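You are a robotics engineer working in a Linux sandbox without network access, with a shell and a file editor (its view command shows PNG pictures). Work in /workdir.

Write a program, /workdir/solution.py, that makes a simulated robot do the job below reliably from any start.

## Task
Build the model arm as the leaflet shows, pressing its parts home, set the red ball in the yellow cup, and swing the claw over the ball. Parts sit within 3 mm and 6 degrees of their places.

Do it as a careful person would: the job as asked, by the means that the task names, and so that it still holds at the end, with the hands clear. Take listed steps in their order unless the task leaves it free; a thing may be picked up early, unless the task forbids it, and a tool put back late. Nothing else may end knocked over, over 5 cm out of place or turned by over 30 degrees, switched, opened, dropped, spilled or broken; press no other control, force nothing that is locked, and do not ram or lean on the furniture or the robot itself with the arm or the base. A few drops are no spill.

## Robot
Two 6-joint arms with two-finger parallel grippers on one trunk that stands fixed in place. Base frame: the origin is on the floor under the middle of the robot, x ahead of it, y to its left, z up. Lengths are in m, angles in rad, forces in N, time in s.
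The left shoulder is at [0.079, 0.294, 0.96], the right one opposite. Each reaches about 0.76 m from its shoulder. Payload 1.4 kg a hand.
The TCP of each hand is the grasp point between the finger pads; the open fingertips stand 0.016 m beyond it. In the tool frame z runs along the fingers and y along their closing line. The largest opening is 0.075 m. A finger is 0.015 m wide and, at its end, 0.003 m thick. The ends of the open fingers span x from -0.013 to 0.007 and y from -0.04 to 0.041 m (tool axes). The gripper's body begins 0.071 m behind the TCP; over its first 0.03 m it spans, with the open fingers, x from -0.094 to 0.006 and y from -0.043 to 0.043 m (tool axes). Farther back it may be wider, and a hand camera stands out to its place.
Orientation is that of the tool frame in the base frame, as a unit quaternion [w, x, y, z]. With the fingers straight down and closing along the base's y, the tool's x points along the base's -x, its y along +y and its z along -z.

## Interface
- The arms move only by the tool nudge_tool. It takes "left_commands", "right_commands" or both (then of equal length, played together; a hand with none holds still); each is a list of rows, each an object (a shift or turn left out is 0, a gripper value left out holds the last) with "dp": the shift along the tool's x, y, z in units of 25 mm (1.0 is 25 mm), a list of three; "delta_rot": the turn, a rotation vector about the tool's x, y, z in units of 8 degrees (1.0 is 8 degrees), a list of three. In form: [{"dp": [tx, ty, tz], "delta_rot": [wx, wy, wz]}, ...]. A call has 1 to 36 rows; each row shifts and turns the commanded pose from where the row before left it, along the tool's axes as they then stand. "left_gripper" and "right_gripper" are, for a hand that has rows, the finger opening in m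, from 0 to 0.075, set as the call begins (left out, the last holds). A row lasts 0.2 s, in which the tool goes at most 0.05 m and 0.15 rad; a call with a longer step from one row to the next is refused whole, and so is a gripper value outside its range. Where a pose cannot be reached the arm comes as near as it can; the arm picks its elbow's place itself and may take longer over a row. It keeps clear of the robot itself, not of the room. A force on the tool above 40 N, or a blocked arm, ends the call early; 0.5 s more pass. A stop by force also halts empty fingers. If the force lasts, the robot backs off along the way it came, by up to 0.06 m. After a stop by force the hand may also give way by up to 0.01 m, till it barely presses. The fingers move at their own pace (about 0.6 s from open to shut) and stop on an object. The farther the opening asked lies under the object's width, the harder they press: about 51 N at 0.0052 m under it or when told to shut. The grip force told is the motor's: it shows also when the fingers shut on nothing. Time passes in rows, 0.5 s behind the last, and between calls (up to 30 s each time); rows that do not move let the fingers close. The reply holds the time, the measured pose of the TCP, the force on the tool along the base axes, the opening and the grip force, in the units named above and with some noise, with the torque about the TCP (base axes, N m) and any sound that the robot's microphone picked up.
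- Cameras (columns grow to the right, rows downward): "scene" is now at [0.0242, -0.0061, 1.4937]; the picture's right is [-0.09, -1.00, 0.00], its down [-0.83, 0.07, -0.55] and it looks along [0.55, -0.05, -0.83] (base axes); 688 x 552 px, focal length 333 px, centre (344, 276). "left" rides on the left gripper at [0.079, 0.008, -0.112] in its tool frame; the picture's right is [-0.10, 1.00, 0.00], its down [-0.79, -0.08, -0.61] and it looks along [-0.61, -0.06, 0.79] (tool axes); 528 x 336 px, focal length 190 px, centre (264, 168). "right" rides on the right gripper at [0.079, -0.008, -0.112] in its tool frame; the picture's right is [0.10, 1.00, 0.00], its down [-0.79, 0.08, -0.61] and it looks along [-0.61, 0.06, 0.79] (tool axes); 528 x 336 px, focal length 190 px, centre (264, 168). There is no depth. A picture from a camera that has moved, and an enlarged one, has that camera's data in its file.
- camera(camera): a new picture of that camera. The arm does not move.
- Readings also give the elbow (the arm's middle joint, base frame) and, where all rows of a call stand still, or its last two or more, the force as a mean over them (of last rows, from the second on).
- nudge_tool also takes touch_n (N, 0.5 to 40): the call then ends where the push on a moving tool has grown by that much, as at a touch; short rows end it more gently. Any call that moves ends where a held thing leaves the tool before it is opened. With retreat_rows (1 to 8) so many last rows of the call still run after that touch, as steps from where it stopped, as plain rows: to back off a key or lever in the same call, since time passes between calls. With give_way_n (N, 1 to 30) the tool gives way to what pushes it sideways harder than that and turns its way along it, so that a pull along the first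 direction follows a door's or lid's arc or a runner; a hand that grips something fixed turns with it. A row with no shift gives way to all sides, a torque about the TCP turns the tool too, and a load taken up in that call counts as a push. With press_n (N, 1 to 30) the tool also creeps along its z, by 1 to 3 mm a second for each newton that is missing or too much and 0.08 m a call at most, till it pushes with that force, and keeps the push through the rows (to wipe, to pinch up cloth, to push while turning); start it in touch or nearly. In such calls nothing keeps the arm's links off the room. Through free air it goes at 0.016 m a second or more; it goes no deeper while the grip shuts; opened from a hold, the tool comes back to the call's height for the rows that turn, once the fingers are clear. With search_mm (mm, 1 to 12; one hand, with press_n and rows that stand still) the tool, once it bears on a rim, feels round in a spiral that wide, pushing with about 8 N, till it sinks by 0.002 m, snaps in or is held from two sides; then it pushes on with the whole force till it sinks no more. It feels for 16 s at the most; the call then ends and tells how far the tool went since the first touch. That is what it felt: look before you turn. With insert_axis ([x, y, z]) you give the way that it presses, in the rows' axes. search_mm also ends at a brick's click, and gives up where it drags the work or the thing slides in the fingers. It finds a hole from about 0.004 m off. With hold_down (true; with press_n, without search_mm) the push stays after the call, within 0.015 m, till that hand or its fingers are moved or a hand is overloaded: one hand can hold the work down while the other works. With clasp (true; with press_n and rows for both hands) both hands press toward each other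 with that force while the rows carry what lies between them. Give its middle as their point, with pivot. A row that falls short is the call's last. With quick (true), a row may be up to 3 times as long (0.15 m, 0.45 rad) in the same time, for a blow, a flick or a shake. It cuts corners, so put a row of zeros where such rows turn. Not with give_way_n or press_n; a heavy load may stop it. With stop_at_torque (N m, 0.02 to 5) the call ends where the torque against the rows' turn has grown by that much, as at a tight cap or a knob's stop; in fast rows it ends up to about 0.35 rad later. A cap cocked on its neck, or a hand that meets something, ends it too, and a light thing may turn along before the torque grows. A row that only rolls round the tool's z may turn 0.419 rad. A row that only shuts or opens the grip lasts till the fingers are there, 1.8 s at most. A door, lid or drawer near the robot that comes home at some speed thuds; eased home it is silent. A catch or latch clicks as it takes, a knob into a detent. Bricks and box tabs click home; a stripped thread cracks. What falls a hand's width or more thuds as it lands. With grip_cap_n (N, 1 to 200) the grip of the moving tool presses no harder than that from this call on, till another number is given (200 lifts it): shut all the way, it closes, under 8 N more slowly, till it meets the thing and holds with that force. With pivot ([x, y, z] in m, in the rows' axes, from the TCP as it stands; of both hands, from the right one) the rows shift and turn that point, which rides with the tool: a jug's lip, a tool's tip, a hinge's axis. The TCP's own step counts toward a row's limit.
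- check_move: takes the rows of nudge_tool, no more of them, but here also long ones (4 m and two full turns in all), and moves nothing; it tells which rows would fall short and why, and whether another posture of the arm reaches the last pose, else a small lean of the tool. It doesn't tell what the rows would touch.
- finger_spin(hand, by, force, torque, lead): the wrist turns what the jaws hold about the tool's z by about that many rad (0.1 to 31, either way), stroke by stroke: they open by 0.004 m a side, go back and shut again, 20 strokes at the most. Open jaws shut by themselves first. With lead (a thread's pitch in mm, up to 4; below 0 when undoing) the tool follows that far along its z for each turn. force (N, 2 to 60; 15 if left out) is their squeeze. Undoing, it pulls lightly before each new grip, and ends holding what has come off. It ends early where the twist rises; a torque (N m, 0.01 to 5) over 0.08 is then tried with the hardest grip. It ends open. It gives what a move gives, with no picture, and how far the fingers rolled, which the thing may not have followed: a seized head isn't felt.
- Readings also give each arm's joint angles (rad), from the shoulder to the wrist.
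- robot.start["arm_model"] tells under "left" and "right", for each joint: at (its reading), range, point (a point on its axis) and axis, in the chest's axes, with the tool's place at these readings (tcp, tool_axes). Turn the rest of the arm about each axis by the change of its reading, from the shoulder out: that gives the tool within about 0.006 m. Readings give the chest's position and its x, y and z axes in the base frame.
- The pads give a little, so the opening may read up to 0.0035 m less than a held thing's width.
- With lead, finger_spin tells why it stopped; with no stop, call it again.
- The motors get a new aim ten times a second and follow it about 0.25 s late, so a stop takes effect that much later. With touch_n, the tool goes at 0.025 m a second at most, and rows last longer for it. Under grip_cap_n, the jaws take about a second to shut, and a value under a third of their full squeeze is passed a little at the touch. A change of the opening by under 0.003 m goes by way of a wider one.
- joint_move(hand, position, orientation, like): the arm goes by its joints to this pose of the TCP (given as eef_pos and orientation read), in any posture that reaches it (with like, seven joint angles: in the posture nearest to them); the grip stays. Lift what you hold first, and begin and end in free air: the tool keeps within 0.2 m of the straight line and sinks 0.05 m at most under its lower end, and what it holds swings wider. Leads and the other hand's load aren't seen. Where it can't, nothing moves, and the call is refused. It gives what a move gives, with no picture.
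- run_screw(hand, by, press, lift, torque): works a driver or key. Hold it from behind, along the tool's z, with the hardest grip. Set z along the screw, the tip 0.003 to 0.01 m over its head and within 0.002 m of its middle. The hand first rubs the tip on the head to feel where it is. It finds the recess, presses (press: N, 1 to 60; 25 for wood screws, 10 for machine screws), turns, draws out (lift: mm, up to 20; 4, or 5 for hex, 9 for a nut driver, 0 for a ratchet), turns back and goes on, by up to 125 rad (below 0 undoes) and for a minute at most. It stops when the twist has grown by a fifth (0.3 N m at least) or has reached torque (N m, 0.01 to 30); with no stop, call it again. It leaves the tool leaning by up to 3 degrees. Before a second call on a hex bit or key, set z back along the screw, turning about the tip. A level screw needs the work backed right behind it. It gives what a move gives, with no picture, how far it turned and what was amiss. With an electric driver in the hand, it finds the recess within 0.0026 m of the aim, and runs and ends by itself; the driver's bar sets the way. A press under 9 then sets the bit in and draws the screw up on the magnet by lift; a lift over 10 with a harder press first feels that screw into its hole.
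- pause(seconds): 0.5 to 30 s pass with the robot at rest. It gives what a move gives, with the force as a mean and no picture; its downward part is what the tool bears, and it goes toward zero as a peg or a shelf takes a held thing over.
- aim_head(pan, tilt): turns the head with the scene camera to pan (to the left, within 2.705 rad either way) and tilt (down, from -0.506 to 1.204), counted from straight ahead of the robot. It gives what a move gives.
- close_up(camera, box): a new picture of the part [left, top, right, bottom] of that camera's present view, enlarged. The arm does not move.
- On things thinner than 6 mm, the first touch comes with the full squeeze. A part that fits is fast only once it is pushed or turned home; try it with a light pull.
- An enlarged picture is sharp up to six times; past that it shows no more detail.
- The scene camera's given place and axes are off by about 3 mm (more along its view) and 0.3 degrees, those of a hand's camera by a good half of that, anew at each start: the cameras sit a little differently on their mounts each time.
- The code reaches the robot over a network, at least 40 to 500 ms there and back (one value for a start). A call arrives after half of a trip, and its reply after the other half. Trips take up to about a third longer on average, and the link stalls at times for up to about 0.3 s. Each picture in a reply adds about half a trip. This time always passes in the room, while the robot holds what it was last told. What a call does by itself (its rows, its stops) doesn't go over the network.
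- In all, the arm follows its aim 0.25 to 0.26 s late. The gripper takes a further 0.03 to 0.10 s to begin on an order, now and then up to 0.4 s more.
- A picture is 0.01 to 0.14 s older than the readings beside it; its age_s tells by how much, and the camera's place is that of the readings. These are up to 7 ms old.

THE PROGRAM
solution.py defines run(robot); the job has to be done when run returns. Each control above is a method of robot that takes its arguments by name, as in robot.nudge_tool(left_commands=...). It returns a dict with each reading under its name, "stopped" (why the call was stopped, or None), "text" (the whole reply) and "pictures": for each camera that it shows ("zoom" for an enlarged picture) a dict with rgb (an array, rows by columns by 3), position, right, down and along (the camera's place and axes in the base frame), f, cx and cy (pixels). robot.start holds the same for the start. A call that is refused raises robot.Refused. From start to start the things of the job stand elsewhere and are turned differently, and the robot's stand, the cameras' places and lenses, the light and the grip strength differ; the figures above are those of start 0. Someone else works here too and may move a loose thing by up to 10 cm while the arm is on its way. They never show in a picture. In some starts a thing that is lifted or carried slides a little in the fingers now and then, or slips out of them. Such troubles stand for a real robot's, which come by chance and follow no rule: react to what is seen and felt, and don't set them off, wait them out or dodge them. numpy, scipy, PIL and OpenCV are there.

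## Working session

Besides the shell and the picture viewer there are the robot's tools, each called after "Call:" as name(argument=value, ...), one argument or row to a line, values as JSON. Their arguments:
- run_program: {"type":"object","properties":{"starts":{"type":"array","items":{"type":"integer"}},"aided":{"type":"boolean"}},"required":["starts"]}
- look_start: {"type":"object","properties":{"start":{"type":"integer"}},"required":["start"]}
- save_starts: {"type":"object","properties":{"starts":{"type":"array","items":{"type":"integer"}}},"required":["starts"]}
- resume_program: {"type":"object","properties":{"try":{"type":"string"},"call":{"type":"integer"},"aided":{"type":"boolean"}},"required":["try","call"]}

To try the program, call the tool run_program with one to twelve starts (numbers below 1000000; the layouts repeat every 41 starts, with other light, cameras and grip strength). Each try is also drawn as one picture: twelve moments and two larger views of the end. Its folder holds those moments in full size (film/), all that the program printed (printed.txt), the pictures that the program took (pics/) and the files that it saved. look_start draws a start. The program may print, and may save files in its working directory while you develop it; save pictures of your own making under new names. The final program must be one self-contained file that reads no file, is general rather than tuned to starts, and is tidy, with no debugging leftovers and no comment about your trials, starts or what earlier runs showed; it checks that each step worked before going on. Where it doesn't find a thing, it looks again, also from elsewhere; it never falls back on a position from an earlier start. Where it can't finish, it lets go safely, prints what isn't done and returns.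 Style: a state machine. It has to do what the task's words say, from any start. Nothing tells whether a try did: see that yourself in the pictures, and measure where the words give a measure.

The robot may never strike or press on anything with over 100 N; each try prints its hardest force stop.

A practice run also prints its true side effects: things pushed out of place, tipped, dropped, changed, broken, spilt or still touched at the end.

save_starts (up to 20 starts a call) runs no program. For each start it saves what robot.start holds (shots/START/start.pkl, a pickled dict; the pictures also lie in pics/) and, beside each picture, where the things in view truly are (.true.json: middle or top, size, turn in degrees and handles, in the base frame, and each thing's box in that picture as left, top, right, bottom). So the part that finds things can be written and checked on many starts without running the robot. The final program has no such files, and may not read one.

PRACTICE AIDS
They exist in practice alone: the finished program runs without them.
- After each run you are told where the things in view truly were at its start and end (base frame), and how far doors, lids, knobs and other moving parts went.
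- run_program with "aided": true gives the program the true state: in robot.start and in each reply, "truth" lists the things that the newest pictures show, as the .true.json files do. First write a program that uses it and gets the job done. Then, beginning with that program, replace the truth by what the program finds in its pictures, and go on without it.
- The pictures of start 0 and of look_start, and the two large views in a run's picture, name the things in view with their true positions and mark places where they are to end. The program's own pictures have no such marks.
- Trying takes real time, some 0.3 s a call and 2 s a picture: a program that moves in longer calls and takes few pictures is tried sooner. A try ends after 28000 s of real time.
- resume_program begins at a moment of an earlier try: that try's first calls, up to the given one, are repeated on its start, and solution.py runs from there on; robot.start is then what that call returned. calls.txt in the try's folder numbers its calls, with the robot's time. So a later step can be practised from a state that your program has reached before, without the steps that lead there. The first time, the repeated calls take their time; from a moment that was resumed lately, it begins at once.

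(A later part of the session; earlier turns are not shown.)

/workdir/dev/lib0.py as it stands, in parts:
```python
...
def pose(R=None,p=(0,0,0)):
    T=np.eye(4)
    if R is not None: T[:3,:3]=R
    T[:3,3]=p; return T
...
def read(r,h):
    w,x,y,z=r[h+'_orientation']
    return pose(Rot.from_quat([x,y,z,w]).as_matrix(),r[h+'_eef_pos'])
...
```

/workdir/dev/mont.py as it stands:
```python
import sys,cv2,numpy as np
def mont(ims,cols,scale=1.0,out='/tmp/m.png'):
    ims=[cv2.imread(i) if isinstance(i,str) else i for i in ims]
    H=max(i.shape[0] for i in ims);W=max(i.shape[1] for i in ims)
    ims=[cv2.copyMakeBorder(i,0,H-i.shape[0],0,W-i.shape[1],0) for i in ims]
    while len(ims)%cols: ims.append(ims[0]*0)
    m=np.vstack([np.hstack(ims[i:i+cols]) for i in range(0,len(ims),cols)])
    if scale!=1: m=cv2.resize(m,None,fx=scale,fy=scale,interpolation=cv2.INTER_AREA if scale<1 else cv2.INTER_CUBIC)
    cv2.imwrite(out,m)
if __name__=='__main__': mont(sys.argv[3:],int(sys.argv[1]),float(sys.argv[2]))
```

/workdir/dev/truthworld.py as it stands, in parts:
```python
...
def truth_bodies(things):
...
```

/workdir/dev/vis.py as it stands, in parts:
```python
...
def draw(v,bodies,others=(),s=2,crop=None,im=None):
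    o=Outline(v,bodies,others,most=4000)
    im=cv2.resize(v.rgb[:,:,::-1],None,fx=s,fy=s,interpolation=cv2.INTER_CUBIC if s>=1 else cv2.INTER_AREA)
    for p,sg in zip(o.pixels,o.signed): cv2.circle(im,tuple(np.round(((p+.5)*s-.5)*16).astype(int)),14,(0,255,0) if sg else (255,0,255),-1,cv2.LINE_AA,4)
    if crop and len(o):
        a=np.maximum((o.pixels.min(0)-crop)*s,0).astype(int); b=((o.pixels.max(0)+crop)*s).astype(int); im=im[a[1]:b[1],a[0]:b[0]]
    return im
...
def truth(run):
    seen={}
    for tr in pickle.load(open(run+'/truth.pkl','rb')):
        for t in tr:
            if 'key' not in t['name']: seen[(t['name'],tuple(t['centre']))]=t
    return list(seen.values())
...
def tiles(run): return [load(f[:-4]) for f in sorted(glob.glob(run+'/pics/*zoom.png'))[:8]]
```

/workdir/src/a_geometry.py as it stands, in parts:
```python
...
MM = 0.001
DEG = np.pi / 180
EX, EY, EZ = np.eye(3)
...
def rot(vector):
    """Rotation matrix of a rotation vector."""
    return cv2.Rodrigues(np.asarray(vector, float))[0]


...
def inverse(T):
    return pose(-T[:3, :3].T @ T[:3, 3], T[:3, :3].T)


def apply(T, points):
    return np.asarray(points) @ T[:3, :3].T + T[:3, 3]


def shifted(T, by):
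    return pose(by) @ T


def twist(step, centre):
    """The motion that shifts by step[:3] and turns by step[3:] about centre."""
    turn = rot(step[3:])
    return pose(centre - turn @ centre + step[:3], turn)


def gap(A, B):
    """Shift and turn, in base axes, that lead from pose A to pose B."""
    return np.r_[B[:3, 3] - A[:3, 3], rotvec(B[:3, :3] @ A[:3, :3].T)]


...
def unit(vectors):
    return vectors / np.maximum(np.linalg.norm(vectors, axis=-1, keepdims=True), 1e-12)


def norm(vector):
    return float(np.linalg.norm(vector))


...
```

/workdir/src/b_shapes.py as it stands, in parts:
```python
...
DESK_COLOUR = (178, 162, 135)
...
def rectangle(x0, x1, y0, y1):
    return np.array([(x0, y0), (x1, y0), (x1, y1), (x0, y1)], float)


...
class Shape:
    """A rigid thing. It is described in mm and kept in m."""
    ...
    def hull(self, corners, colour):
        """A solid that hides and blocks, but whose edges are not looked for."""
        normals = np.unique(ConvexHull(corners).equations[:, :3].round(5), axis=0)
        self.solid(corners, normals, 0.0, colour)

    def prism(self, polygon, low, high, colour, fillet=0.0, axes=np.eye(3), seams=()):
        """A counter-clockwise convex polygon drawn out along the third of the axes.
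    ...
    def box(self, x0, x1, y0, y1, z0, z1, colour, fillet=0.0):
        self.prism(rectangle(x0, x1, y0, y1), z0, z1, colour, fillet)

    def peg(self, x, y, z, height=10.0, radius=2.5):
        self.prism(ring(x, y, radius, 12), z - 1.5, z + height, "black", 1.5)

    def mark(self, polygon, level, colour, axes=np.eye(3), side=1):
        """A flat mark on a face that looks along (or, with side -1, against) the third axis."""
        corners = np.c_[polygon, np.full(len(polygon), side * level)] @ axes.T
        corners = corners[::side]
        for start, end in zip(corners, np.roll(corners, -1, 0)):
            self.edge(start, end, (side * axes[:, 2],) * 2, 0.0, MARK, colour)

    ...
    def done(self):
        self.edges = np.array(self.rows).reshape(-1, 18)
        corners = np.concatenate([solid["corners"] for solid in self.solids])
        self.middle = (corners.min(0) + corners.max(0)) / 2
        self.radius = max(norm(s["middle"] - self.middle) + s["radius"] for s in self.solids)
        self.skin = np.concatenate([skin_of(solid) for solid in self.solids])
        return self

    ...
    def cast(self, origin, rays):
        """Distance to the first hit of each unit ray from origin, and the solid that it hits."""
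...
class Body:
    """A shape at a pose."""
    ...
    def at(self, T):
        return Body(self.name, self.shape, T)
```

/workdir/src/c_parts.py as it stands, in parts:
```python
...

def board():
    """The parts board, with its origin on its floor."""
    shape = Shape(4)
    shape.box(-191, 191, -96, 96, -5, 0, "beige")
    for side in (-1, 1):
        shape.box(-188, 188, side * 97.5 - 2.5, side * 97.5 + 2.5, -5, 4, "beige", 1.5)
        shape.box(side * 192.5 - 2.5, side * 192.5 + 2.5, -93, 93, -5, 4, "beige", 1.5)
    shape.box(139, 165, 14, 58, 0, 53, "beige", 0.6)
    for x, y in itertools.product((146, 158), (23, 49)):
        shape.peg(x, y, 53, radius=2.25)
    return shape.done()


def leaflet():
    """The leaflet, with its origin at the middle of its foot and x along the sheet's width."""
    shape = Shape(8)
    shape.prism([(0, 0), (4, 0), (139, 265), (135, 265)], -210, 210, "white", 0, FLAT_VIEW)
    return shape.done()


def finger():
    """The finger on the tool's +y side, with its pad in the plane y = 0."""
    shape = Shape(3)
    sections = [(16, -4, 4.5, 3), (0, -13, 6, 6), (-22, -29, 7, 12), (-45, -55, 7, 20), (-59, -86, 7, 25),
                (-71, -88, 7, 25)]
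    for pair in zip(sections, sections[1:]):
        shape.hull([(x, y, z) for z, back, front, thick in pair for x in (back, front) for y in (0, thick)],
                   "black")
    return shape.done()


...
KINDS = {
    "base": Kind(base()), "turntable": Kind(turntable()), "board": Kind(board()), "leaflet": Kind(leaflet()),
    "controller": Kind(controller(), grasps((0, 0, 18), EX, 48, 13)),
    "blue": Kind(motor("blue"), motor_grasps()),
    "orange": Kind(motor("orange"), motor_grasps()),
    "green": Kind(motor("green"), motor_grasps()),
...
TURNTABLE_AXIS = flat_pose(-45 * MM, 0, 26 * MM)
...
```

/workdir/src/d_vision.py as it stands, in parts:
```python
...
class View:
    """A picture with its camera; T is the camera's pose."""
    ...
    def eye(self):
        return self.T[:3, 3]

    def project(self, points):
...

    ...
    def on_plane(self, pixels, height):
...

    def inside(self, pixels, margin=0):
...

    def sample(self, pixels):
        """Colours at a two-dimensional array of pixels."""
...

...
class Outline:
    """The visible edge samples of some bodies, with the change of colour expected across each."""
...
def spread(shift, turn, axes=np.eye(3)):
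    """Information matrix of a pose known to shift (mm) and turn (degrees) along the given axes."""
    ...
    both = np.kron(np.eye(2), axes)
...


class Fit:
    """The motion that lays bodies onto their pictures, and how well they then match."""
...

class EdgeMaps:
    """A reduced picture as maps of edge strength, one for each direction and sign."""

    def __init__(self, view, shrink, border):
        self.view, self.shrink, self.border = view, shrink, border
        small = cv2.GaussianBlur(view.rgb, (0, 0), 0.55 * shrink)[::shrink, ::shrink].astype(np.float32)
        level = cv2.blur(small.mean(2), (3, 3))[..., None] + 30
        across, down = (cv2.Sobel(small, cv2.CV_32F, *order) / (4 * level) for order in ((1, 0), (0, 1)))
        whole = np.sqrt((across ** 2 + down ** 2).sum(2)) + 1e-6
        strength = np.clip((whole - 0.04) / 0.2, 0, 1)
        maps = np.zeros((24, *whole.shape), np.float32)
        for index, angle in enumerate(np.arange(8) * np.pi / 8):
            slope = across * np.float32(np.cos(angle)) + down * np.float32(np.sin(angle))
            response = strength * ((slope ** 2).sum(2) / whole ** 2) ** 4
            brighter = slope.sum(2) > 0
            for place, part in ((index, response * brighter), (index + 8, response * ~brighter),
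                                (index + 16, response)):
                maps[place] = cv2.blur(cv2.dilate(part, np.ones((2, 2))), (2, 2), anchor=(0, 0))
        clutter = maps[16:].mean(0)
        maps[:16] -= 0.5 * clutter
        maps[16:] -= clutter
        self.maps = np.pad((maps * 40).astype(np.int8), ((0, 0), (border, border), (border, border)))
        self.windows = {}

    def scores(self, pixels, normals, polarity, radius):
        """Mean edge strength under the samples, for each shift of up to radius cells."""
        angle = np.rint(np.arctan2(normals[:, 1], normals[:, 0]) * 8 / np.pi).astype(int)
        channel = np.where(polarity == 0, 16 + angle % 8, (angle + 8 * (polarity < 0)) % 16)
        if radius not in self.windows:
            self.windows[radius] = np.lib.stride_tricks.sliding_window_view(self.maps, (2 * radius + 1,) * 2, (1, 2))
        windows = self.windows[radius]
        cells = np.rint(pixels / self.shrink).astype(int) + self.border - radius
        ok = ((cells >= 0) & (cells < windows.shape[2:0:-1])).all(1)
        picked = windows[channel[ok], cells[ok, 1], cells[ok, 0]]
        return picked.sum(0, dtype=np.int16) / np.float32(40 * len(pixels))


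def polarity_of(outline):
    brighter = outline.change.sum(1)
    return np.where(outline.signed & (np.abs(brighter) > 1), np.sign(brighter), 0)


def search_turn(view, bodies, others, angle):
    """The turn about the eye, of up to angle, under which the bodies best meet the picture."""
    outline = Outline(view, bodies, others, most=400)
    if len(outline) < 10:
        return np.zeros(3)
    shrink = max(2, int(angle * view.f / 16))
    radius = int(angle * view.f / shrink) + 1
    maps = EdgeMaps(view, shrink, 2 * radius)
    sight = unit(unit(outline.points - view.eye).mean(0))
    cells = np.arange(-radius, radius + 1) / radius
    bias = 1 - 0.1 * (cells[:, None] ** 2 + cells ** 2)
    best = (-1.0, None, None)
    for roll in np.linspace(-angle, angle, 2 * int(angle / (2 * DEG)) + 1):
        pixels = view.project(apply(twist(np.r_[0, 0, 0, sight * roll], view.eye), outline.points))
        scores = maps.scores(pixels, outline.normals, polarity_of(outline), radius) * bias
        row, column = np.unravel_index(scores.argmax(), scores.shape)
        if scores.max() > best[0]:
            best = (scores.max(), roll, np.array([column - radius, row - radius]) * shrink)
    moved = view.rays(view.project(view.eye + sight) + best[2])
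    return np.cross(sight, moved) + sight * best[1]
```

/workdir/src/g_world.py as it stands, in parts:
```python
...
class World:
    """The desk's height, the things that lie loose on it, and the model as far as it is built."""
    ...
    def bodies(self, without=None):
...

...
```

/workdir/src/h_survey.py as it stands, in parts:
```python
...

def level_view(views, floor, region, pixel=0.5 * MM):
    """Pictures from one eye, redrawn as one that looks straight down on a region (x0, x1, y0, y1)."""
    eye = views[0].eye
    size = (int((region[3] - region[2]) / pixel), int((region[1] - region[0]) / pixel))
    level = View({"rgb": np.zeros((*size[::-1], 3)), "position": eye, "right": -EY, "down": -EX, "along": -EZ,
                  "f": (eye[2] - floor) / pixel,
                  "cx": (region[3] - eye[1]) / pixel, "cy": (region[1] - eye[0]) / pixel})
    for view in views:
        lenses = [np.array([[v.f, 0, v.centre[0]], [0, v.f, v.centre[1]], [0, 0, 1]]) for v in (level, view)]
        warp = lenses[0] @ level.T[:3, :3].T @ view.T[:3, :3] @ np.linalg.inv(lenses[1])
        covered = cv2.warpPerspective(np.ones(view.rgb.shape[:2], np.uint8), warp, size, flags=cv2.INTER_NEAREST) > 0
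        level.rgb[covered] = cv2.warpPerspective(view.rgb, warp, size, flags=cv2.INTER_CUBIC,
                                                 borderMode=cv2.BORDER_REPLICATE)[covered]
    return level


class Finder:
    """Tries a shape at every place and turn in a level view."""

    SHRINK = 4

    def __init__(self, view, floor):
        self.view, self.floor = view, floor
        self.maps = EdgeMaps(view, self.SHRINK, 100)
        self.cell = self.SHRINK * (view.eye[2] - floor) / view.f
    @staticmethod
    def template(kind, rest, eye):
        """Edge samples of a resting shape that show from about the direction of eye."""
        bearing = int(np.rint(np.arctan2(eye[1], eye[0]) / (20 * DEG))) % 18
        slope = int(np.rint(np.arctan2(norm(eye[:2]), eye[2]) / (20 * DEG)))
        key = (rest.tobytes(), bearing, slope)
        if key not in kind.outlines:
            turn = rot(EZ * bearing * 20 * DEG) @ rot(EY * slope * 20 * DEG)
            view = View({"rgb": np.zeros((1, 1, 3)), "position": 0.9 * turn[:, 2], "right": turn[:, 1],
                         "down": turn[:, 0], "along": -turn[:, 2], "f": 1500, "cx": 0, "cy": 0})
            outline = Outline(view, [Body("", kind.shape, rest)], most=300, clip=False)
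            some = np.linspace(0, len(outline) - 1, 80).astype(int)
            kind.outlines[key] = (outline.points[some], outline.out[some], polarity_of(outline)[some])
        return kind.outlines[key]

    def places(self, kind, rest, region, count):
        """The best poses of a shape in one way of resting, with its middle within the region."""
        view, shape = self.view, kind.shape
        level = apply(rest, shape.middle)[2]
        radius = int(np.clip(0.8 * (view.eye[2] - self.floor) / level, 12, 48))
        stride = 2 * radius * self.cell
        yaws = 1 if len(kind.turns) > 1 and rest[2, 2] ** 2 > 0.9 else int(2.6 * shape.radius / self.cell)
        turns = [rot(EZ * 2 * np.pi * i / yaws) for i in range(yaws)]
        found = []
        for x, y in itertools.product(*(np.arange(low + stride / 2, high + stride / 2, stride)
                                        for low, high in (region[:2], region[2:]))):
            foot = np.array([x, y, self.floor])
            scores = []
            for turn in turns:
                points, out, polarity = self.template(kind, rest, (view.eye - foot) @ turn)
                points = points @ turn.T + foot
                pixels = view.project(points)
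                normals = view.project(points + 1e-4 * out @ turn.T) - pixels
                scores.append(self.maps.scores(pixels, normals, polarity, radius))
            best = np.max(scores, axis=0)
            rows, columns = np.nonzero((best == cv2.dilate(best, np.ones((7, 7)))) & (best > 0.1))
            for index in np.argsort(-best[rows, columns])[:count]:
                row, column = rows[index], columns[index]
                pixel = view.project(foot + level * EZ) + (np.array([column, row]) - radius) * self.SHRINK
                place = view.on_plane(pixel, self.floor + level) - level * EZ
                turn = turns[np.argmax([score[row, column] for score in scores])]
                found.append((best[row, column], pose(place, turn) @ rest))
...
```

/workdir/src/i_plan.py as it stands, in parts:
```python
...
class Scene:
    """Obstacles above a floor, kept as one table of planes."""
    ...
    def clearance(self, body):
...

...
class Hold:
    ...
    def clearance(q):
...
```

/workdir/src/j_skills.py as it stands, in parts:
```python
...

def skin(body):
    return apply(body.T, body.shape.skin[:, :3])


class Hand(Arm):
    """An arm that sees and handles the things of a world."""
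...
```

View /tmp/m.png

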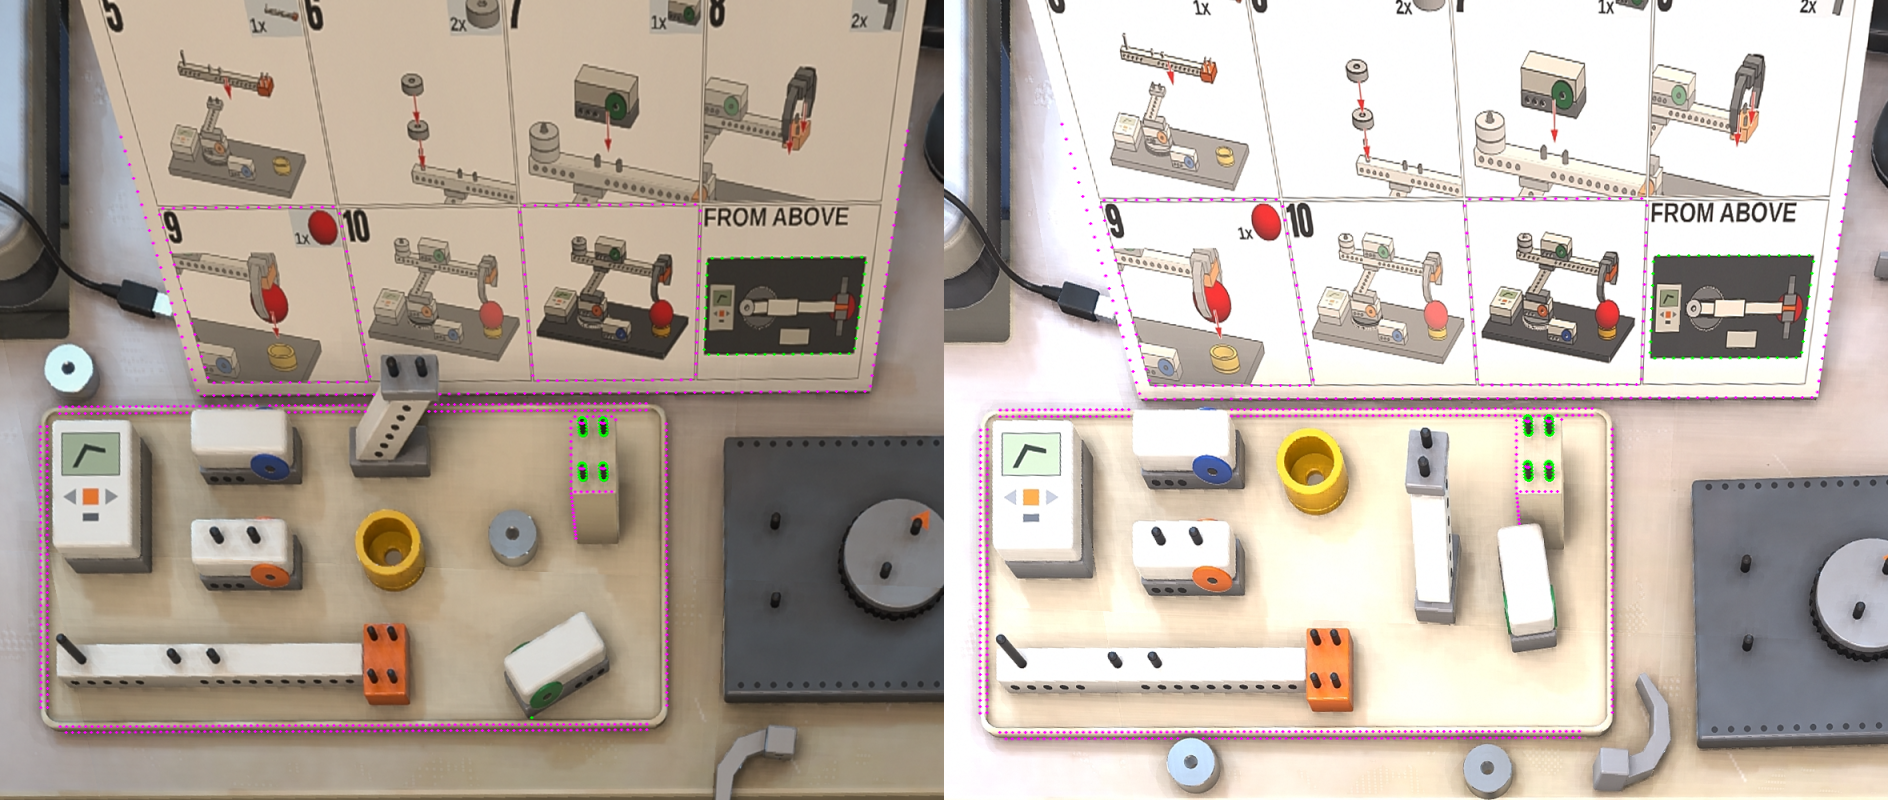

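```bash
cd /workdir; python3 - <<'P'
s=open('/workdir/src/c_parts.py').read()
a=s.index('def board():'); b=s.index('def finger():')
s=s[:a]+'''def board():
    """The parts board, with its origin on its floor."""
    shape = Shape(4)
    shape.hull(list(itertools.product((-192, 192), (-97, 97), (-5, 0))), "beige")
    for side in (-1, 1):
        shape.prism(rectangle(-188, 188, side * 98.5 - 2, side * 98.5 + 2), -5, 2.7, "beige", 1.5, seams=(1, 3))
        shape.prism(rectangle(side * 193.2 - 2, side * 193.2 + 2, -93, 93), -5, 2.7, "beige", 1.5, seams=(0, 2))
    shape.box(139.2, 164.8, 13.8, 58.2, 0, 52, "beige", 0.6)
    for x, y in itertools.product((146, 158), (23, 49)):
        shape.peg(x, y, 52, radius=2.25)
    return shape.done()


def leaflet():
    """The leaflet, with its origin at the middle of its foot. Only its lowest pictures are matched."""
    shape = Shape(6)
    sheet = rot(EX * 61 * DEG)
    shape.prism(rectangle(-210, 210, 2, 130), -4, 0, "white", 0, sheet, seams=(2,))
    shape.hull(np.array(list(itertools.product((-210, 210), (130, 300), (-4, 0)))) @ sheet.T, "white")
    shape.mark(rectangle(105.6, 197, 23, 73), 0, "black", sheet)
    for left in (-201.6, 0):
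        shape.mark(rectangle(left, left + 100.8, 9, 98), 0, "white", sheet)
    return shape.done()


'''+s[b:]
open('/workdir/src/c_parts.py','w').write(s)
s=open('/workdir/src/d_vision.py').read()
a=s.index('class EdgeMaps:'); b=s.index('def polarity_of')
s=s[:a]+'''class EdgeMaps:
    """A reduced picture as maps of edge strength, one for each direction and sign."""

    BORDER = 70

    def __init__(self, view, shrink):
        self.shrink = shrink
        small = cv2.GaussianBlur(view.rgb, (0, 0), 0.5 * shrink)[::shrink, ::shrink].astype(np.float32)
        level = cv2.blur(small.mean(2), (3, 3))[..., None] + 30
        across, down = (cv2.Sobel(small, cv2.CV_32F, *order) / (4 * level) for order in ((1, 0), (0, 1)))
        aa, ad, dd = (np.einsum("ijk,ijk->ij", *pair) for pair in ((across, across), (across, down), (down, down)))
        strength = np.clip((np.sqrt(aa + dd) - 0.04) / 0.2, 0, 1)
        across, down = across.sum(2), down.sum(2)
        self.edges = np.zeros((24, *aa.shape), np.uint8)
        for index in range(8):
            cos, sin = float(np.cos(index * np.pi / 8)), float(np.sin(index * np.pi / 8))
            share = ((cos * cos * aa + 2 * cos * sin * ad + sin * sin * dd) / (aa + dd + 1e-9)) ** 2
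            response, brighter = 40 * strength * share * share, across * cos + down * sin > 0
            self.edges[index::8] = response * brighter, response * ~brighter, response
        self.pooled = {}

    def windows(self, pool, radius):
        """The maps in cells of pool steps, less what clutter gives by chance, as square windows."""
        if pool not in self.pooled:
            maps = np.array([cv2.blur(cv2.dilate(edges, np.ones((pool + 1,) * 2)), (pool + 1,) * 2,
                                      anchor=(pool // 2,) * 2)[::pool, ::pool] for edges in self.edges], np.int8)
            clutter = cv2.blur(maps[16:].mean(0), (5, 5))
            maps[:16] -= (0.6 * clutter).astype(np.int8)
            maps[16:] -= clutter.astype(np.int8)
            self.pooled[pool] = np.pad(maps, ((0, 0), (self.BORDER,) * 2, (self.BORDER,) * 2))
        return np.lib.stride_tricks.sliding_window_view(self.pooled[pool], (2 * radius + 1,) * 2, (1, 2))

    def scores(self, windows, pool, pixels, normals, polarity):
        """Mean edge strength under the samples, for each shift within a window."""
        angle = np.rint(np.arctan2(normals[:, 1], normals[:, 0]) * 8 / np.pi).astype(int)
        channel = np.where(polarity == 0, 16 + angle % 8, (angle + 8 * (polarity < 0)) % 16)
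        cells = np.rint(pixels / (self.shrink * pool)).astype(int) + self.BORDER - windows.shape[-1] // 2
        ok = ((cells >= 0) & (cells < windows.shape[2:0:-1])).all(1)
        return windows[channel[ok], cells[ok, 1], cells[ok, 0]].sum(0, dtype=np.int16) / np.float32(40 * len(pixels))


'''+s[b:]
s=s.replace("    maps = EdgeMaps(view, shrink, 2 * radius)\n","    maps = EdgeMaps(view, shrink)\n    windows = maps.windows(1, radius)\n").replace("maps.scores(pixels, outline.normals, polarity_of(outline), radius)","maps.scores(windows, 1, pixels, outline.normals, polarity_of(outline))")
s+='''

def log_colour(rgb):
    return np.log(np.asarray(rgb) + 20.0)


def colours(view, body, others, count=24):
    """Expected and seen colours over the part of a body that shows, and the share of it that does."""
    corners = view.project(skin(body))
    margin = body.shape.skin[:, 3].max() * view.f / norm(body.middle - view.eye) + 1
    pixels = np.stack(np.meshgrid(*np.linspace(corners.min(0) - margin, corners.max(0) + margin, count).T), -1)
    pixels = pixels.reshape(-1, 2)
    depth, expected, owner = view.cast([body], pixels)
    shows = (owner == 0) & view.inside(pixels)
    if shows.any():
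        shows[shows] = view.cast(others, pixels[shows])[0] > depth[shows] - 1 * MM
    seen = view.sample(pixels[:, None])[:, 0]
    return log_colour(expected[shows]), log_colour(seen[shows]), shows.sum() / max((owner == 0).sum(), 1)


def likeness(view, body, others, gain):
    """How well the colours in a picture are those of a body, from 0 to 1."""
    expected, seen, share = colours(view, body, others)
    if share < 0.35:
        return 0.0
    error = seen - expected - gain
    light = error.mean(1)
    agree = np.exp(-0.5 * (light / 0.4) ** 2 - 0.5 * ((error - light[:, None]) ** 2).sum(1) / 0.25 ** 2)
    _, group, counts = np.unique(expected.sum(1), return_inverse=True, return_counts=True)
    return np.average(agree, weights=counts[group] ** -0.5)


def hub_evidence(view, body, others):
    """How strongly the hub of a motor shows in its own colour, where the body has it."""
    expected, seen, _ = colours(view, body, others, 90)
    expected, seen = (c - c.mean(1, keepdims=True) for c in (expected, seen))
    hub = np.linalg.norm(expected, axis=1) > 0.2
    if hub.sum() < 3 or hub.all():
        return 0.0
    tint = seen[hub] - np.median(seen[~hub], axis=0)
    along = (tint * unit(expected[hub])).sum(1)
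    return np.clip(2.2 * along - 1.6 * np.linalg.norm(tint, axis=1), 0, 0.3).sum() / np.sqrt(hub.sum())
'''
open('/workdir/src/d_vision.py','w').write(s)
s=open('/workdir/src/j_skills.py').read()
s=s.replace('''def skin(body):
    return apply(body.T, body.shape.skin[:, :3])


''','')
open('/workdir/src/j_skills.py','w').write(s)
open('/workdir/src/b_shapes.py','a').write('''

def skin(body):
    return apply(body.T, body.shape.skin[:, :3])
''')
s=open('/workdir/src/h_survey.py').read()
s=s[:s.index('class Finder:')]+'''def template(kind, rest, eye):
    """Edge samples of a resting shape that show from about the direction of eye."""
    bearing = int(np.rint(np.arctan2(eye[1], eye[0]) / (20 * DEG))) % 18
    slope = int(np.rint(np.arctan2(norm(eye[:2]), eye[2]) / (20 * DEG)))
    key = (rest.tobytes(), bearing, slope)
    if key not in kind.outlines:
        turn = rot(EZ * bearing * 20 * DEG) @ rot(EY * slope * 20 * DEG)
        view = View({"rgb": np.zeros((1, 1, 3)), "position": 0.9 * turn[:, 2], "right": turn[:, 1],
                     "down": turn[:, 0], "along": -turn[:, 2], "f": 1500, "cx": 0, "cy": 0})
        outline = Outline(view, [Body("", kind.shape, rest)], most=300, clip=False)
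        total = np.cumsum(np.minimum(outline.weight, 0.5) - 0.22)
        some = np.searchsorted(total, (np.arange(90) + 0.5) / 90 * total[-1])
        kind.outlines[key] = (outline.points[some], outline.out[some], polarity_of(outline)[some])
    return kind.outlines[key]


class Finder:
    """Looks for things of the kit in a level view of a region."""

    SHRINK = 3

    def __init__(self, views, world, region):
        self.world, self.region = world, np.array(region)
        self.view = level_view(views, world.floor, self.region + 0.06 * np.array([-1, 1, -1, 1]))
        self.maps = EdgeMaps(self.view, self.SHRINK)
        self.gain = log_colour(np.median(self.view.rgb[::9, ::9].reshape(-1, 3), axis=0)) - log_colour(DESK_COLOUR)

    def places(self, kind, rest):
        """Likely poses of a shape that rests in one way on the desk, with their scores."""
        view, shape, floor = self.view, kind.shape, self.world.floor
        pool = int(shape.radius / 0.06) + 1
        cell = pool * self.SHRINK * (view.eye[2] - floor) / view.f
        yaws = 1 if len(kind.turns) > 1 and rest[2, 2] ** 2 > 0.9 else int(2.2 * shape.radius / cell)
        turns = [rot(EZ * 2 * np.pi * i / yaws) for i in range(yaws)]
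        level = min(apply(rest, shape.middle)[2], 0.04 if pool == 1 else 0.015)
        radius = int(np.clip(1.3 * (view.eye[2] - floor) / level, 12, 60))
        windows, stride, found = self.maps.windows(pool, radius), 2 * radius * cell, []
        for x, y in itertools.product(*(np.linspace(low, high, 2 * int((high - low) / stride) + 3)[1::2]
                                        for low, high in self.region.reshape(2, 2))):
            foot, scores = np.array([x, y, floor]), []
            for turn in turns:
                points, out, polarity = template(kind, rest, (view.eye - foot) @ turn)
                points = points @ turn.T + foot
                pixels = view.project(points)
                normals = view.project(points + 1e-4 * out @ turn.T) - pixels
                scores.append(self.maps.scores(windows, pool, pixels, normals, polarity))
            best = np.max(scores, axis=0)
            for row, column in zip(*np.nonzero((best == cv2.dilate(best, np.ones((7, 7)))) & (best > 0.15))):
                pixel = view.project(foot + level * EZ) + (np.array([column, row]) - radius) * self.SHRINK * pool
                turn = turns[np.argmax([score[row, column] for score in scores])]
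                found.append((best[row, column], pose(view.on_plane(pixel, floor + level) - level * EZ, turn) @ rest))
        return found

    def raised(self, body):
        """The body moved along the line of sight onto the board or the base, if it is seen on one."""
        sight = self.view.eye - body.middle
        for other, (half, top) in ((other, PLATES[other.name]) for other in self.world.bodies()
                                   if other.name in PLATES and body.name not in PLATES):
            lift = sight * (other.T[2, 3] + top - self.world.floor) / sight[2]
            if (np.abs(apply(inverse(other.T), body.middle + lift)[:2]) < half).all():
                return body.at(shifted(body.T, lift))
        return body

    def settle(self, body, others, reaches=(14, 9, 6, 4, 3)):
        """Fit a body to the picture, letting it lean if that matches clearly better. Gives its score too."""
        big = body.shape.radius > 0.15
        fit = Fit([self.view], [body], others, body.middle, spread((4, 4, 0.3), (0.1, 0.1, 6)), reaches)
        if 0.2 < fit.match < 0.8 and not big and len(KINDS[body.name].turns) == 1:
            leaning = Fit([self.view], [body], others, body.middle, spread((6, 6, 3), (8, 8, 8)),
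                          (14, 12, 9, 6, 4, 3), fit.step)
            fit = leaning if leaning.match > fit.match + 0.1 else fit
        body = body.at(fit.motion @ body.T)
        return fit.match * likeness(self.view, body, others, self.gain) ** 0.5, body

    def search(self, name, rests):
        """The best bodies of a kind that are not yet known, each with its score."""
        kind, known = KINDS[name], self.world.bodies()
        scene = Scene([other for other in known if other.name not in PLATES], -np.inf)
        rough = []
        for score, T in sorted(itertools.chain(*(self.places(kind, rest) for rest in rests)), key=lambda p: -p[0])[:150]:
            body = self.raised(Body(name, kind.shape, T))
            if all(norm(gap(T, other) * (1, 1, 1, 0.03, 0.03, 0.03)) > 8 * MM for _, other, _ in rough):
                free = name in PLATES or scene.clearance(body) > -5 * MM
                rough.append((free and score * likeness(self.view, body, known, self.gain) ** 0.5, T, body))
            if sum(entry[0] > 0.08 for entry in rough) > 15:
                break
        found = []
        for _, _, body in sorted(rough, key=lambda entry: -entry[0])[:5]:
            mirrored = twist(np.r_[0, 0, 0, np.pi * EZ], body.middle) @ body.T
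            starts = [body.T] if name in ("jaw", "strut", "boom", "leaflet") or len(kind.turns) > 1 else [body.T, mirrored]
            reaches = (24, 16, 10, 6, 4, 3) if kind.shape.radius > 0.1 else (14, 9, 6, 4, 3)
            found.append(max((self.settle(body.at(T), known, reaches) for T in starts), key=lambda entry: entry[0]))
        return sorted(found, key=lambda entry: -entry[0])
'''
s=s.replace('def level_view','PLATES = {"board": (np.array([0.195, 0.1]), 0.0), "base": (np.array([0.15, 0.08]), 16 * MM)}\n\n\ndef level_view')
open('/workdir/src/h_survey.py','w').write(s)
P
cat > /tmp/a.py <<'P'
exec(open('dev/vis.py').read()); exec(open('dev/truthworld.py').read())
for s in map(int,sys.argv[1:]):
    r='runs/009_start%d'%s; t0=time.time(); w=World(); F=Finder(tiles(r),w,(.24,.76,-.68,.44)); tb=truth_bodies(truth(r)); print('prep',s,'%.1f'%(time.time()-t0),F.gain)
    for n in('base','leaflet','board','ball','cup','controller','boom','strut','orange','blue','weight','jaw'):
        t0=time.time(); k=KINDS[n]; c=F.search(n,k.rests[:1])
        tr=[b.middle for b in tb if b.name==n or (n,b.name)==('blue','green')]
        print(n,'%.0fs'%(time.time()-t0),s,' '.join('%.2f%s(%.2f)'%(sc,'*' if any(norm((b.middle-m)[:2])<.02 for m in tr) else '',likeness(F.view,b,w.bodies(),F.gain)) for sc,b in c[:3]))
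        w.loose+=[b for sc,b in c[:2 if n in('blue','weight','jaw') else 1]]
        if n=='base': w.loose.append(Body('turntable',KINDS['turntable'].shape,c[0][1].T@TURNTABLE_AXIS))
    cv2.imwrite('/tmp/s%d.png'%s,draw(F.view,w.bodies(),s=1))
P
(python3 /tmp/a.py 1 2 3 4 5 6 > /tmp/o1 & python3 /tmp/a.py 8 9 10 14 15 16 >/tmp/o2; wait); cat /tmp/o1 /tmp/o2 | sort -s -k1,1 | awk '{if($1!=l)printf "\n%s %s:",$1,$2; l=$1; printf " |%s %s %s %s",$3,$4,$5,($1=="blue"||$1=="jaw"||$1=="weight"||$1=="prep")?$6:""}'
```

```text
base 4s: |1 0.62*(0.69) 0.45(0.64)  |8 0.64*(0.56) 0.50*(0.54) 
prep 1: |6.3 [-0.2 -0.24 -0.21] |6.5 [-0.01 0.01 0.13]Traceback (most recent call last):
  File "/tmp/a.py", line 5, in <module>
    t0=time.time(); k=KINDS[n]; c=F.search(n,k.rests[:1])
                                  ~~~~~~~~^^^^^^^^^^^^^^^
  File "/workdir/src/h_survey.py", line 103, in search
    for score, T in sorted(itertools.chain(*(self.places(kind, rest) for rest in rests)), key=lambda p: -p[0])[:150]:
                           ~~~~~~~~~~~~~~~^^^^^^^^^^^^^^^^^^^^^^^^^^^^^^^^^^^^^^^^^^^^^^
  File "/workdir/src/h_survey.py", line 103, in <genexpr>
    for score, T in sorted(itertools.chain(*(self.places(kind, rest) for rest in rests)), key=lambda p: -p[0])[:150]:
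                                             ~~~~~~~~~~~^^^^^^^^^^^^
  File "/workdir/src/h_survey.py", line 65, in places
    points, out, polarity = template(kind, rest, (view.eye - foot) @ turn)
                            ~~~~~~~~^^^^^^^^^^^^^^^^^^^^^^^^^^^^^^^^^^^^^^
  File "/workdir/src/h_survey.py", line 35, in template
    some = np.searchsorted(total, (np.arange(90) + 0.5) / 90 * total[-1])
                                                               ~~~~~^^^^
IndexError: index -1 is out of bounds for axis 0 with size 0
Traceback (most recent call last):
  File "/tmp/a.py", line 5, in <module>
    t0=time.time(); k=KINDS[n]; c=F.search(n,k.rests[:1])
                                  ~~~~~~~~^^^^^^^^^^^^^^^
  File "/workdir/src/h_survey.py", line 103, in search
    for score, T in sorted(itertools.chain(*(self.places(kind, rest) for rest in rests)), key=lambda p: -p[0])[:150]:
                           ~~~~~~~~~~~~~~~^^^^^^^^^^^^^^^^^^^^^^^^^^^^^^^^^^^^^^^^^^^^^^
  File "/workdir/src/h_survey.py", line 103, in <genexpr>
    for score, T in sorted(itertools.chain(*(self.places(kind, rest) for rest in rests)), key=lambda p: -p[0])[:150]:
                                             ~~~~~~~~~~~^^^^^^^^^^^^
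  File "/workdir/src/h_survey.py", line 65, in places
    points, out, polarity = template(kind, rest, (view.eye - foot) @ turn)
                            ~~~~~~~~^^^^^^^^^^^^^^^^^^^^^^^^^^^^^^^^^^^^^^
  File "/workdir/src/h_survey.py", line 35, in template
    some = np.searchsorted(total, (np.arange(90) + 0.5) / 90 * total[-1])
                                                               ~~~~~^^^^
IndexError: index -1 is out of bounds for axis 0 with size 0
```

```bash
cd /workdir; python3 - <<'P'
s=open('/workdir/src/h_survey.py').read()
s=s.replace('''        turns = [rot(EZ * 2 * np.pi * i / yaws) for i in range(yaws)]
''','''        turns = [rot(EZ * 2 * np.pi * i / yaws) for i in range(yaws)]
        if kind is KINDS["leaflet"]:
            turns = [turn for turn in turns if turn[0, 1] > 0.75]
''')
open('/workdir/src/h_survey.py','w').write(s)
P
cat > /tmp/r.sh <<'P'
(python3 /tmp/a.py 1 2 3 4 5 6 > /tmp/o1 & python3 /tmp/a.py 8 9 10 14 15 16 >/tmp/o2; wait); cat /tmp/o1 /tmp/o2 | grep -v prep| sort -s -k1,1 | awk '{if($1!=l)printf "\n%s %s:",$1,$2; l=$1; printf " |%s %s %s %s",$3,$4,substr($5,1,5),($1=="blue"||$1=="jaw"||$1=="weight"||$1=="prep")?substr($6,1,5):""}' | sed 's/0\././g; s/( / /g'
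P
time sh /tmp/r.sh
```

```text
base 3s: |1 .62*(.69) .45  |8 .64*(.56) .50* 
board 2s: |1 .72(.79) .35  |8 .69(.70) .36 
leaflet 1s: |1 .26(.71) .18  |8 .28(.77) .24 Traceback (most recent call last):
  File "/tmp/a.py", line 5, in <module>
    t0=time.time(); k=KINDS[n]; c=F.search(n,k.rests[:1])
                                  ~~~~~~~~^^^^^^^^^^^^^^^
  File "/workdir/src/h_survey.py", line 113, in search
    for _, _, body in sorted(rough, key=lambda entry: -entry[0])[:5]:
                      ~~~~~~^^^^^^^^^^^^^^^^^^^^^^^^^^^^^^^^^^^^
  File "/workdir/src/h_survey.py", line 113, in <lambda>
    for _, _, body in sorted(rough, key=lambda entry: -entry[0])[:5]:
                                                      ^^^^^^^^^
TypeError: The numpy boolean negative, the `-` operator, is not supported, use the `~` operator or the logical_not function instead.
Traceback (most recent call last):
  File "/tmp/a.py", line 5, in <module>
    t0=time.time(); k=KINDS[n]; c=F.search(n,k.rests[:1])
                                  ~~~~~~~~^^^^^^^^^^^^^^^
  File "/workdir/src/h_survey.py", line 113, in search
    for _, _, body in sorted(rough, key=lambda entry: -entry[0])[:5]:
                      ~~~~~~^^^^^^^^^^^^^^^^^^^^^^^^^^^^^^^^^^^^
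  File "/workdir/src/h_survey.py", line 113, in <lambda>
    for _, _, body in sorted(rough, key=lambda entry: -entry[0])[:5]:
                                                      ^^^^^^^^^
TypeError: The numpy boolean negative, the `-` operator, is not supported, use the `~` operator or the logical_not function instead.

real	0m16.370s
user	0m23.832s
sys	0m0.549s
```

```bash
cd /workdir; python3 - <<'P'
s=open('/workdir/src/h_survey.py').read()
s=s.replace('''rough.append((free and score * likeness(self.view, body, known, self.gain) ** 0.5, T, body))''','''rough.append((score * likeness(self.view, body, known, self.gain) ** 0.5 if free else 0, T, body))''')
open('/workdir/src/h_survey.py','w').write(s)
P
time sh /tmp/r.sh; python3 dev/mont.py 2 0.38 /tmp/s{1,2,5,6,8,10}.png
```

```text
ball 1s: |1 .57*(.69) .55*  |2 .42*(.62) .02  |3 .51*(.72) .02  |4 .45*(.64) .02  |5 .50*(.65) .02  |6 .56*(.73) .02  |8 .64*(.60) .10*  |9 .50*(.60) .49*  |10 .47*(.64) .02  |14 .58*(.65) .02  |15 .61*(.67) .56*  |16 .50*(.67) .04 
base 3s: |1 .62*(.69) .45  |2 .24*(.55) .20  |3 .67*(.74) .47*  |4 .65*(.67) .45  |5 .59*(.64) .43  |6 .65*(.72) .48  |8 .64*(.56) .50*  |9 .59*(.55) .45*  |10 .63*(.65) .44  |14 .62*(.64) .42  |15 .69*(.65) .50  |16 .62*(.65) .40 
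blue 3s: |1 .80*(.72) .71* .60 |2 .33(.41) .25 .22 |3 .77*(.72) .71* .65 |4 .39(.66) .18 .13 |5 .73*(.68) .65* .57 |6 .81*(.74) .71* .56 |8 .81*(.72) .79* .46 |9 .73*(.64) .66* .36 |10 .30(.18) .18 .16 |14 .79*(.68) .79* .60 |15 .80*(.74) .73* .49 |16 .46(.51) .31 .21(
board 2s: |1 .72(.79) .35  |2 .19(.80) .17  |3 .61(.77) .40  |4 .36(.79) .34  |5 .57(.72) .35  |6 .78(.79) .20  |8 .69(.70) .36  |9 .61(.66) .30  |10 .24(.76) .24  |14 .54(.71) .41  |15 .64(.74) .39  |16 .35(.90) .29 
boom 1s: |1 .74*(.64) .18  |2 .25(.36) .17  |3 .77*(.67) .42*  |4 .15(.29) .11  |5 .62*(.58) .16  |6 .75*(.65) .24  |8 .72*(.60) .17  |9 .69*(.55) .17  |10 .22(.41) .21  |14 .69*(.56) .16  |15 .79*(.71) .31  |16 .15(.49) .11 
controller 3s: |1 .88*(.82) .33  |2 .29(.41) .28  |3 .90*(.85) .38  |4 .42(.38) .40  |5 .86*(.79) .31  |6 .89*(.83) .37  |8 .86*(.83) .48  |9 .82*(.74) .16  |10 .21(.41) .20  |14 .85*(.79) .23  |15 .86*(.80) .31  |16 .20(.62) .14 
cup 1s: |1 .71*(.51) .11*  |2 .02(.01) .01  |3 .72*(.54) .11*  |4 .01(.01) .01  |5 .51*(.35) .09*  |6 .66*(.48) .10*  |8 .58*(.36) .08  |9 .65*(.46) .10*  |10 .01(.01) .01  |14 .57*(.39) .09*  |15 .67*(.49) .13  |16 .03(.02) .01 
jaw 2s: |1 .82*(.84) .78* .33 |2 .64*(.77) .23 .22 |3 .71*(.73) .25* .23* |4 .32(.41) .21 .20 |5 .77*(.74) .55* .32 |6 .69*(.75) .30 .18 |8 .74*(.78) .68* .28 |9 .77*(.70) .68* .27 |10 .20(.56) .19 .19 |14 .76*(.77) .74* .31 |15 .78*(.77) .39 .35 |16 .62*(.78) .39 .21(
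leaflet 1s: |1 .26(.71) .18  |2 .19(.68) .18  |3 .24(.71) .23  |4 .16(.70) .15  |5 .64(.70) .33  |6 .26(.78) .22  |8 .28(.77) .24  |9 .34(.71) .23  |10 .17(.73) .14  |14 .27(.71) .26  |15 .30(.66) .29  |16 .16(.76) .14 
orange 4s: |1 .80*(.74) .54  |2 .22(.29) .21  |3 .78*(.74) .51  |4 .31(.56) .21  |5 .73*(.68) .46  |6 .80*(.75) .49  |8 .77*(.72) .50  |9 .73*(.63) .47  |10 .17(.32) .16  |14 .76*(.69) .53  |15 .77*(.71) .50  |16 .24(.51) .24 
strut 1s: |1 .82*(.80) .17  |2 .27(.50) .15  |3 .84*(.80) .84*  |4 .29(.42) .19  |5 .79*(.76) .22  |6 .78*(.81) .21  |8 .37*(.62) .27  |9 .23(.40) .16  |10 .21(.41) .19  |14 .85*(.79) .28*  |15 .82*(.79) .31*  |16 .21(.51) .17 
weight 1s: |1 .70*(.64) .62* .38 |2 .70*(.65) .31 .21 |3 .83*(.75) .77* .27 |4 .26(.41) .25 .20 |5 .68*(.74) .55* .17 |6 .74*(.62) .68* .19 |8 .85*(.73) .77* .29 |9 .82*(.75) .79* .27 |10 .79*(.75) .64* .13 |14 .86*(.78) .77* .25 |15 .68*(.59) .66* .31 |16 .62*(.65) .19 .16(
real	2m29.573s
user	4m53.167s
sys	0m0.783s
```

```bash
cd /workdir; python3 - <<'P'
s=open('/workdir/src/h_survey.py').read()
s=s.replace('''        level = min(apply(rest, shape.middle)[2], 0.04 if pool == 1 else 0.015)
        radius = int(np.clip(1.3 * (view.eye[2] - floor) / level, 12, 60))
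''','''        heights = apply(rest, shape.edges[:, :3])[:, 2] if len(shape.edges) else np.array([0.9, 1.1]) * shape.ball
        level = heights.mean()
        radius = int(np.clip(0.7 * (view.eye[2] - floor) / heights.std(), 10, 60))
''')
s=s.replace('''    def settle(self, body, others, reaches=(14, 9, 6, 4, 3)):''','''    def settle(self, body, others, reaches=(14, 9, 6, 4, 3), rise=0.3):''').replace("spread((4, 4, 0.3), (0.1, 0.1, 6))","spread((6, 6, rise), (0.1, 0.1, 6))")
s=s.replace("def search(self, name, rests):","def search(self, name, rests, rise=0.3):").replace("self.settle(body.at(T), known, reaches)","self.settle(body.at(T), known, reaches, rise)")
open('/workdir/src/h_survey.py','w').write(s)
s=open('/tmp/a.py').read()
s=s.replace("F.search(n,k.rests[:1])","F.search(n,k.rests[:1],10 if n=='base' else .3)").replace("        if n=='base':","        if n=='base': w.floor=c[0][1].T[2,3]; print('floor 0',s,'%.1f'%(w.floor*1000),'-')\n        if n=='base':")
open('/tmp/a.py','w').write(s)
P
time sh /tmp/r.sh; python3 dev/mont.py 2 0.38 /tmp/s{1,2,5,6,8,10}.png
```

```text
ball 2s: |1 .58*(.69) .02  |2 .06(.06) .04  |3 .58*(.72) .02  |4 .02(.01) .02  |5 .47*(.64) .02  |6 .59*(.73) .57*  |8 .62*(.60) .01  |9 .53*(.60) .02  |10 .48*(.64) .04  |14 .59*(.65) .02  |15 .71*(.67) .01  |16 .49*(.67) .01 
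base 2s: |1 .65*(.69) .47  |2 .57*(.54) .43  |3 .67*(.74) .48*  |4 .65*(.67) .44  |5 .62*(.64) .45  |6 .68*(.72) .49  |8 .65*(.56) .50*  |9 .62*(.55) .45*  |10 .67*(.65) .45  |14 .63*(.64) .42  |15 .69*(.65) .50  |16 .65*(.65) .43 
blue 3s: |1 .80*(.73) .73* .61 |2 .65(.56) .52 .50 |3 .77*(.72) .70* .55 |4 .83*(.76) .56 .54 |5 .74*(.68) .65* .57 |6 .81*(.74) .71* .47 |8 .81*(.72) .80* .63 |9 .74*(.64) .67* .50 |10 .51(.57) .50 .45 |14 .79*(.68) .77* .59 |15 .80*(.75) .73* .57 |16 .78*(.67) .68* .40(
board 2s: |1 .77(.78) .36  |2 .70(.67) .70  |3 .59(.77) .48  |4 .70(.73) .69  |5 .71(.72) .40  |6 .76(.79) .41  |8 .73(.71) .73  |9 .45(.66) .44  |10 .66(.77) .61  |14 .52(.71) .52  |15 .63(.74) .39  |16 .70(.74) .34 
boom 2s: |1 .74*(.64) .30  |2 .68*(.54) .24  |3 .70*(.66) .33  |4 .14(.51) .13  |5 .66*(.57) .17  |6 .75*(.65) .31  |8 .72*(.61) .30  |9 .69*(.55) .25  |10 .22(.55) .18  |14 .69*(.56) .22  |15 .78*(.71) .28  |16 .70*(.60) .29 
controller 4s: |1 .88*(.83) .43  |2 .83*(.73) .15  |3 .90*(.85) .50  |4 .88*(.82) .46  |5 .86*(.79) .37  |6 .89*(.83) .14  |8 .86*(.83) .49  |9 .82*(.74) .51  |10 .23(.66) .19  |14 .84*(.79) .36  |15 .86*(.80) .49  |16 .85*(.79) .56 
cup 1s: |1 .71*(.51) .10*  |2 .53*(.39) .10*  |3 .72*(.55) .11*  |4 .63*(.43) .08*  |5 .51*(.35) .10*  |6 .66*(.48) .10*  |8 .59*(.36) .09  |9 .65*(.46) .10*  |10 .01(.01) .01  |14 .57*(.39) .09*  |15 .67*(.49) .13  |16 .55*(.44) .09 
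floor 0: |1 737.6 -  |2 726.7 -  |3 737.4 -  |4 739.6 -  |5 736.6 -  |6 738.7 -  |8 741.1 -  |9 738.7 -  |10 737.5 -  |14 739.3 -  |15 738.7 -  |16 743.9 - 
jaw 3s: |1 .82*(.84) .78* .33 |2 .33(.36) .32 .32 |3 .74*(.73) .27* .22* |4 .34(.73) .32 .31 |5 .78*(.74) .50* .34 |6 .69*(.76) .26 .17 |8 .74*(.78) .68* .30 |9 .77*(.70) .67* .29 |10 .67*(.82) .34 .33* |14 .76*(.77) .74* .31 |15 .78*(.77) .78* .36 |16 .70*(.79) .66* .15(
leaflet 1s: |1 .76(.74) .53  |2 .23(.57) .19  |3 .43(.70) .22  |4 .18(.58) .15  |5 .67(.69) .46  |6 .73(.80) .50  |8 .77(.79) .53  |9 .64(.68) .48  |10 .13(.77) .12  |14 .76(.72) .74  |15 .74(.75) .48  |16 .68(.73) .68 
orange 4s: |1 .80*(.74) .55  |2 .75*(.66) .29  |3 .78*(.75) .51  |4 .81*(.75) .42  |5 .74*(.68) .46  |6 .80*(.75) .49  |8 .77*(.72) .50  |9 .73*(.63) .47  |10 .44(.52) .23  |14 .76*(.69) .54  |15 .77*(.71) .50  |16 .74*(.69) .48 
strut 2s: |1 .82*(.81) .37  |2 .84*(.77) .14  |3 .84*(.80) .26  |4 .84*(.82) .30  |5 .80*(.76) .17  |6 .78*(.81) .26  |8 .78*(.77) .17  |9 .73*(.74) .23  |10 .21(.49) .18  |14 .85*(.79) .27  |15 .82*(.79) .17  |16 .84*(.80) .20 
weight 1s: |1 .71*(.64) .62* .32 |2 .32(.50) .26 .21 |3 .83*(.76) .77* .26 |4 .73*(.77) .28 .27 |5 .69*(.74) .54* .19 |6 .74*(.62) .68* .21 |8 .85*(.73) .77* .23 |9 .82*(.75) .79* .30 |10 .81*(.75) .62* .20 |14 .85*(.78) .77* .26 |15 .68*(.60) .67* .23 |16 .73*(.66) .65* .19(
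real	3m2.368s
user	5m23.831s
sys	0m0.923s
```

```bash
cd /workdir; python3 dev/mont.py 2 0.38 /tmp/s{3,4,9,14,5,6}.png
```

```text
(no output)
```

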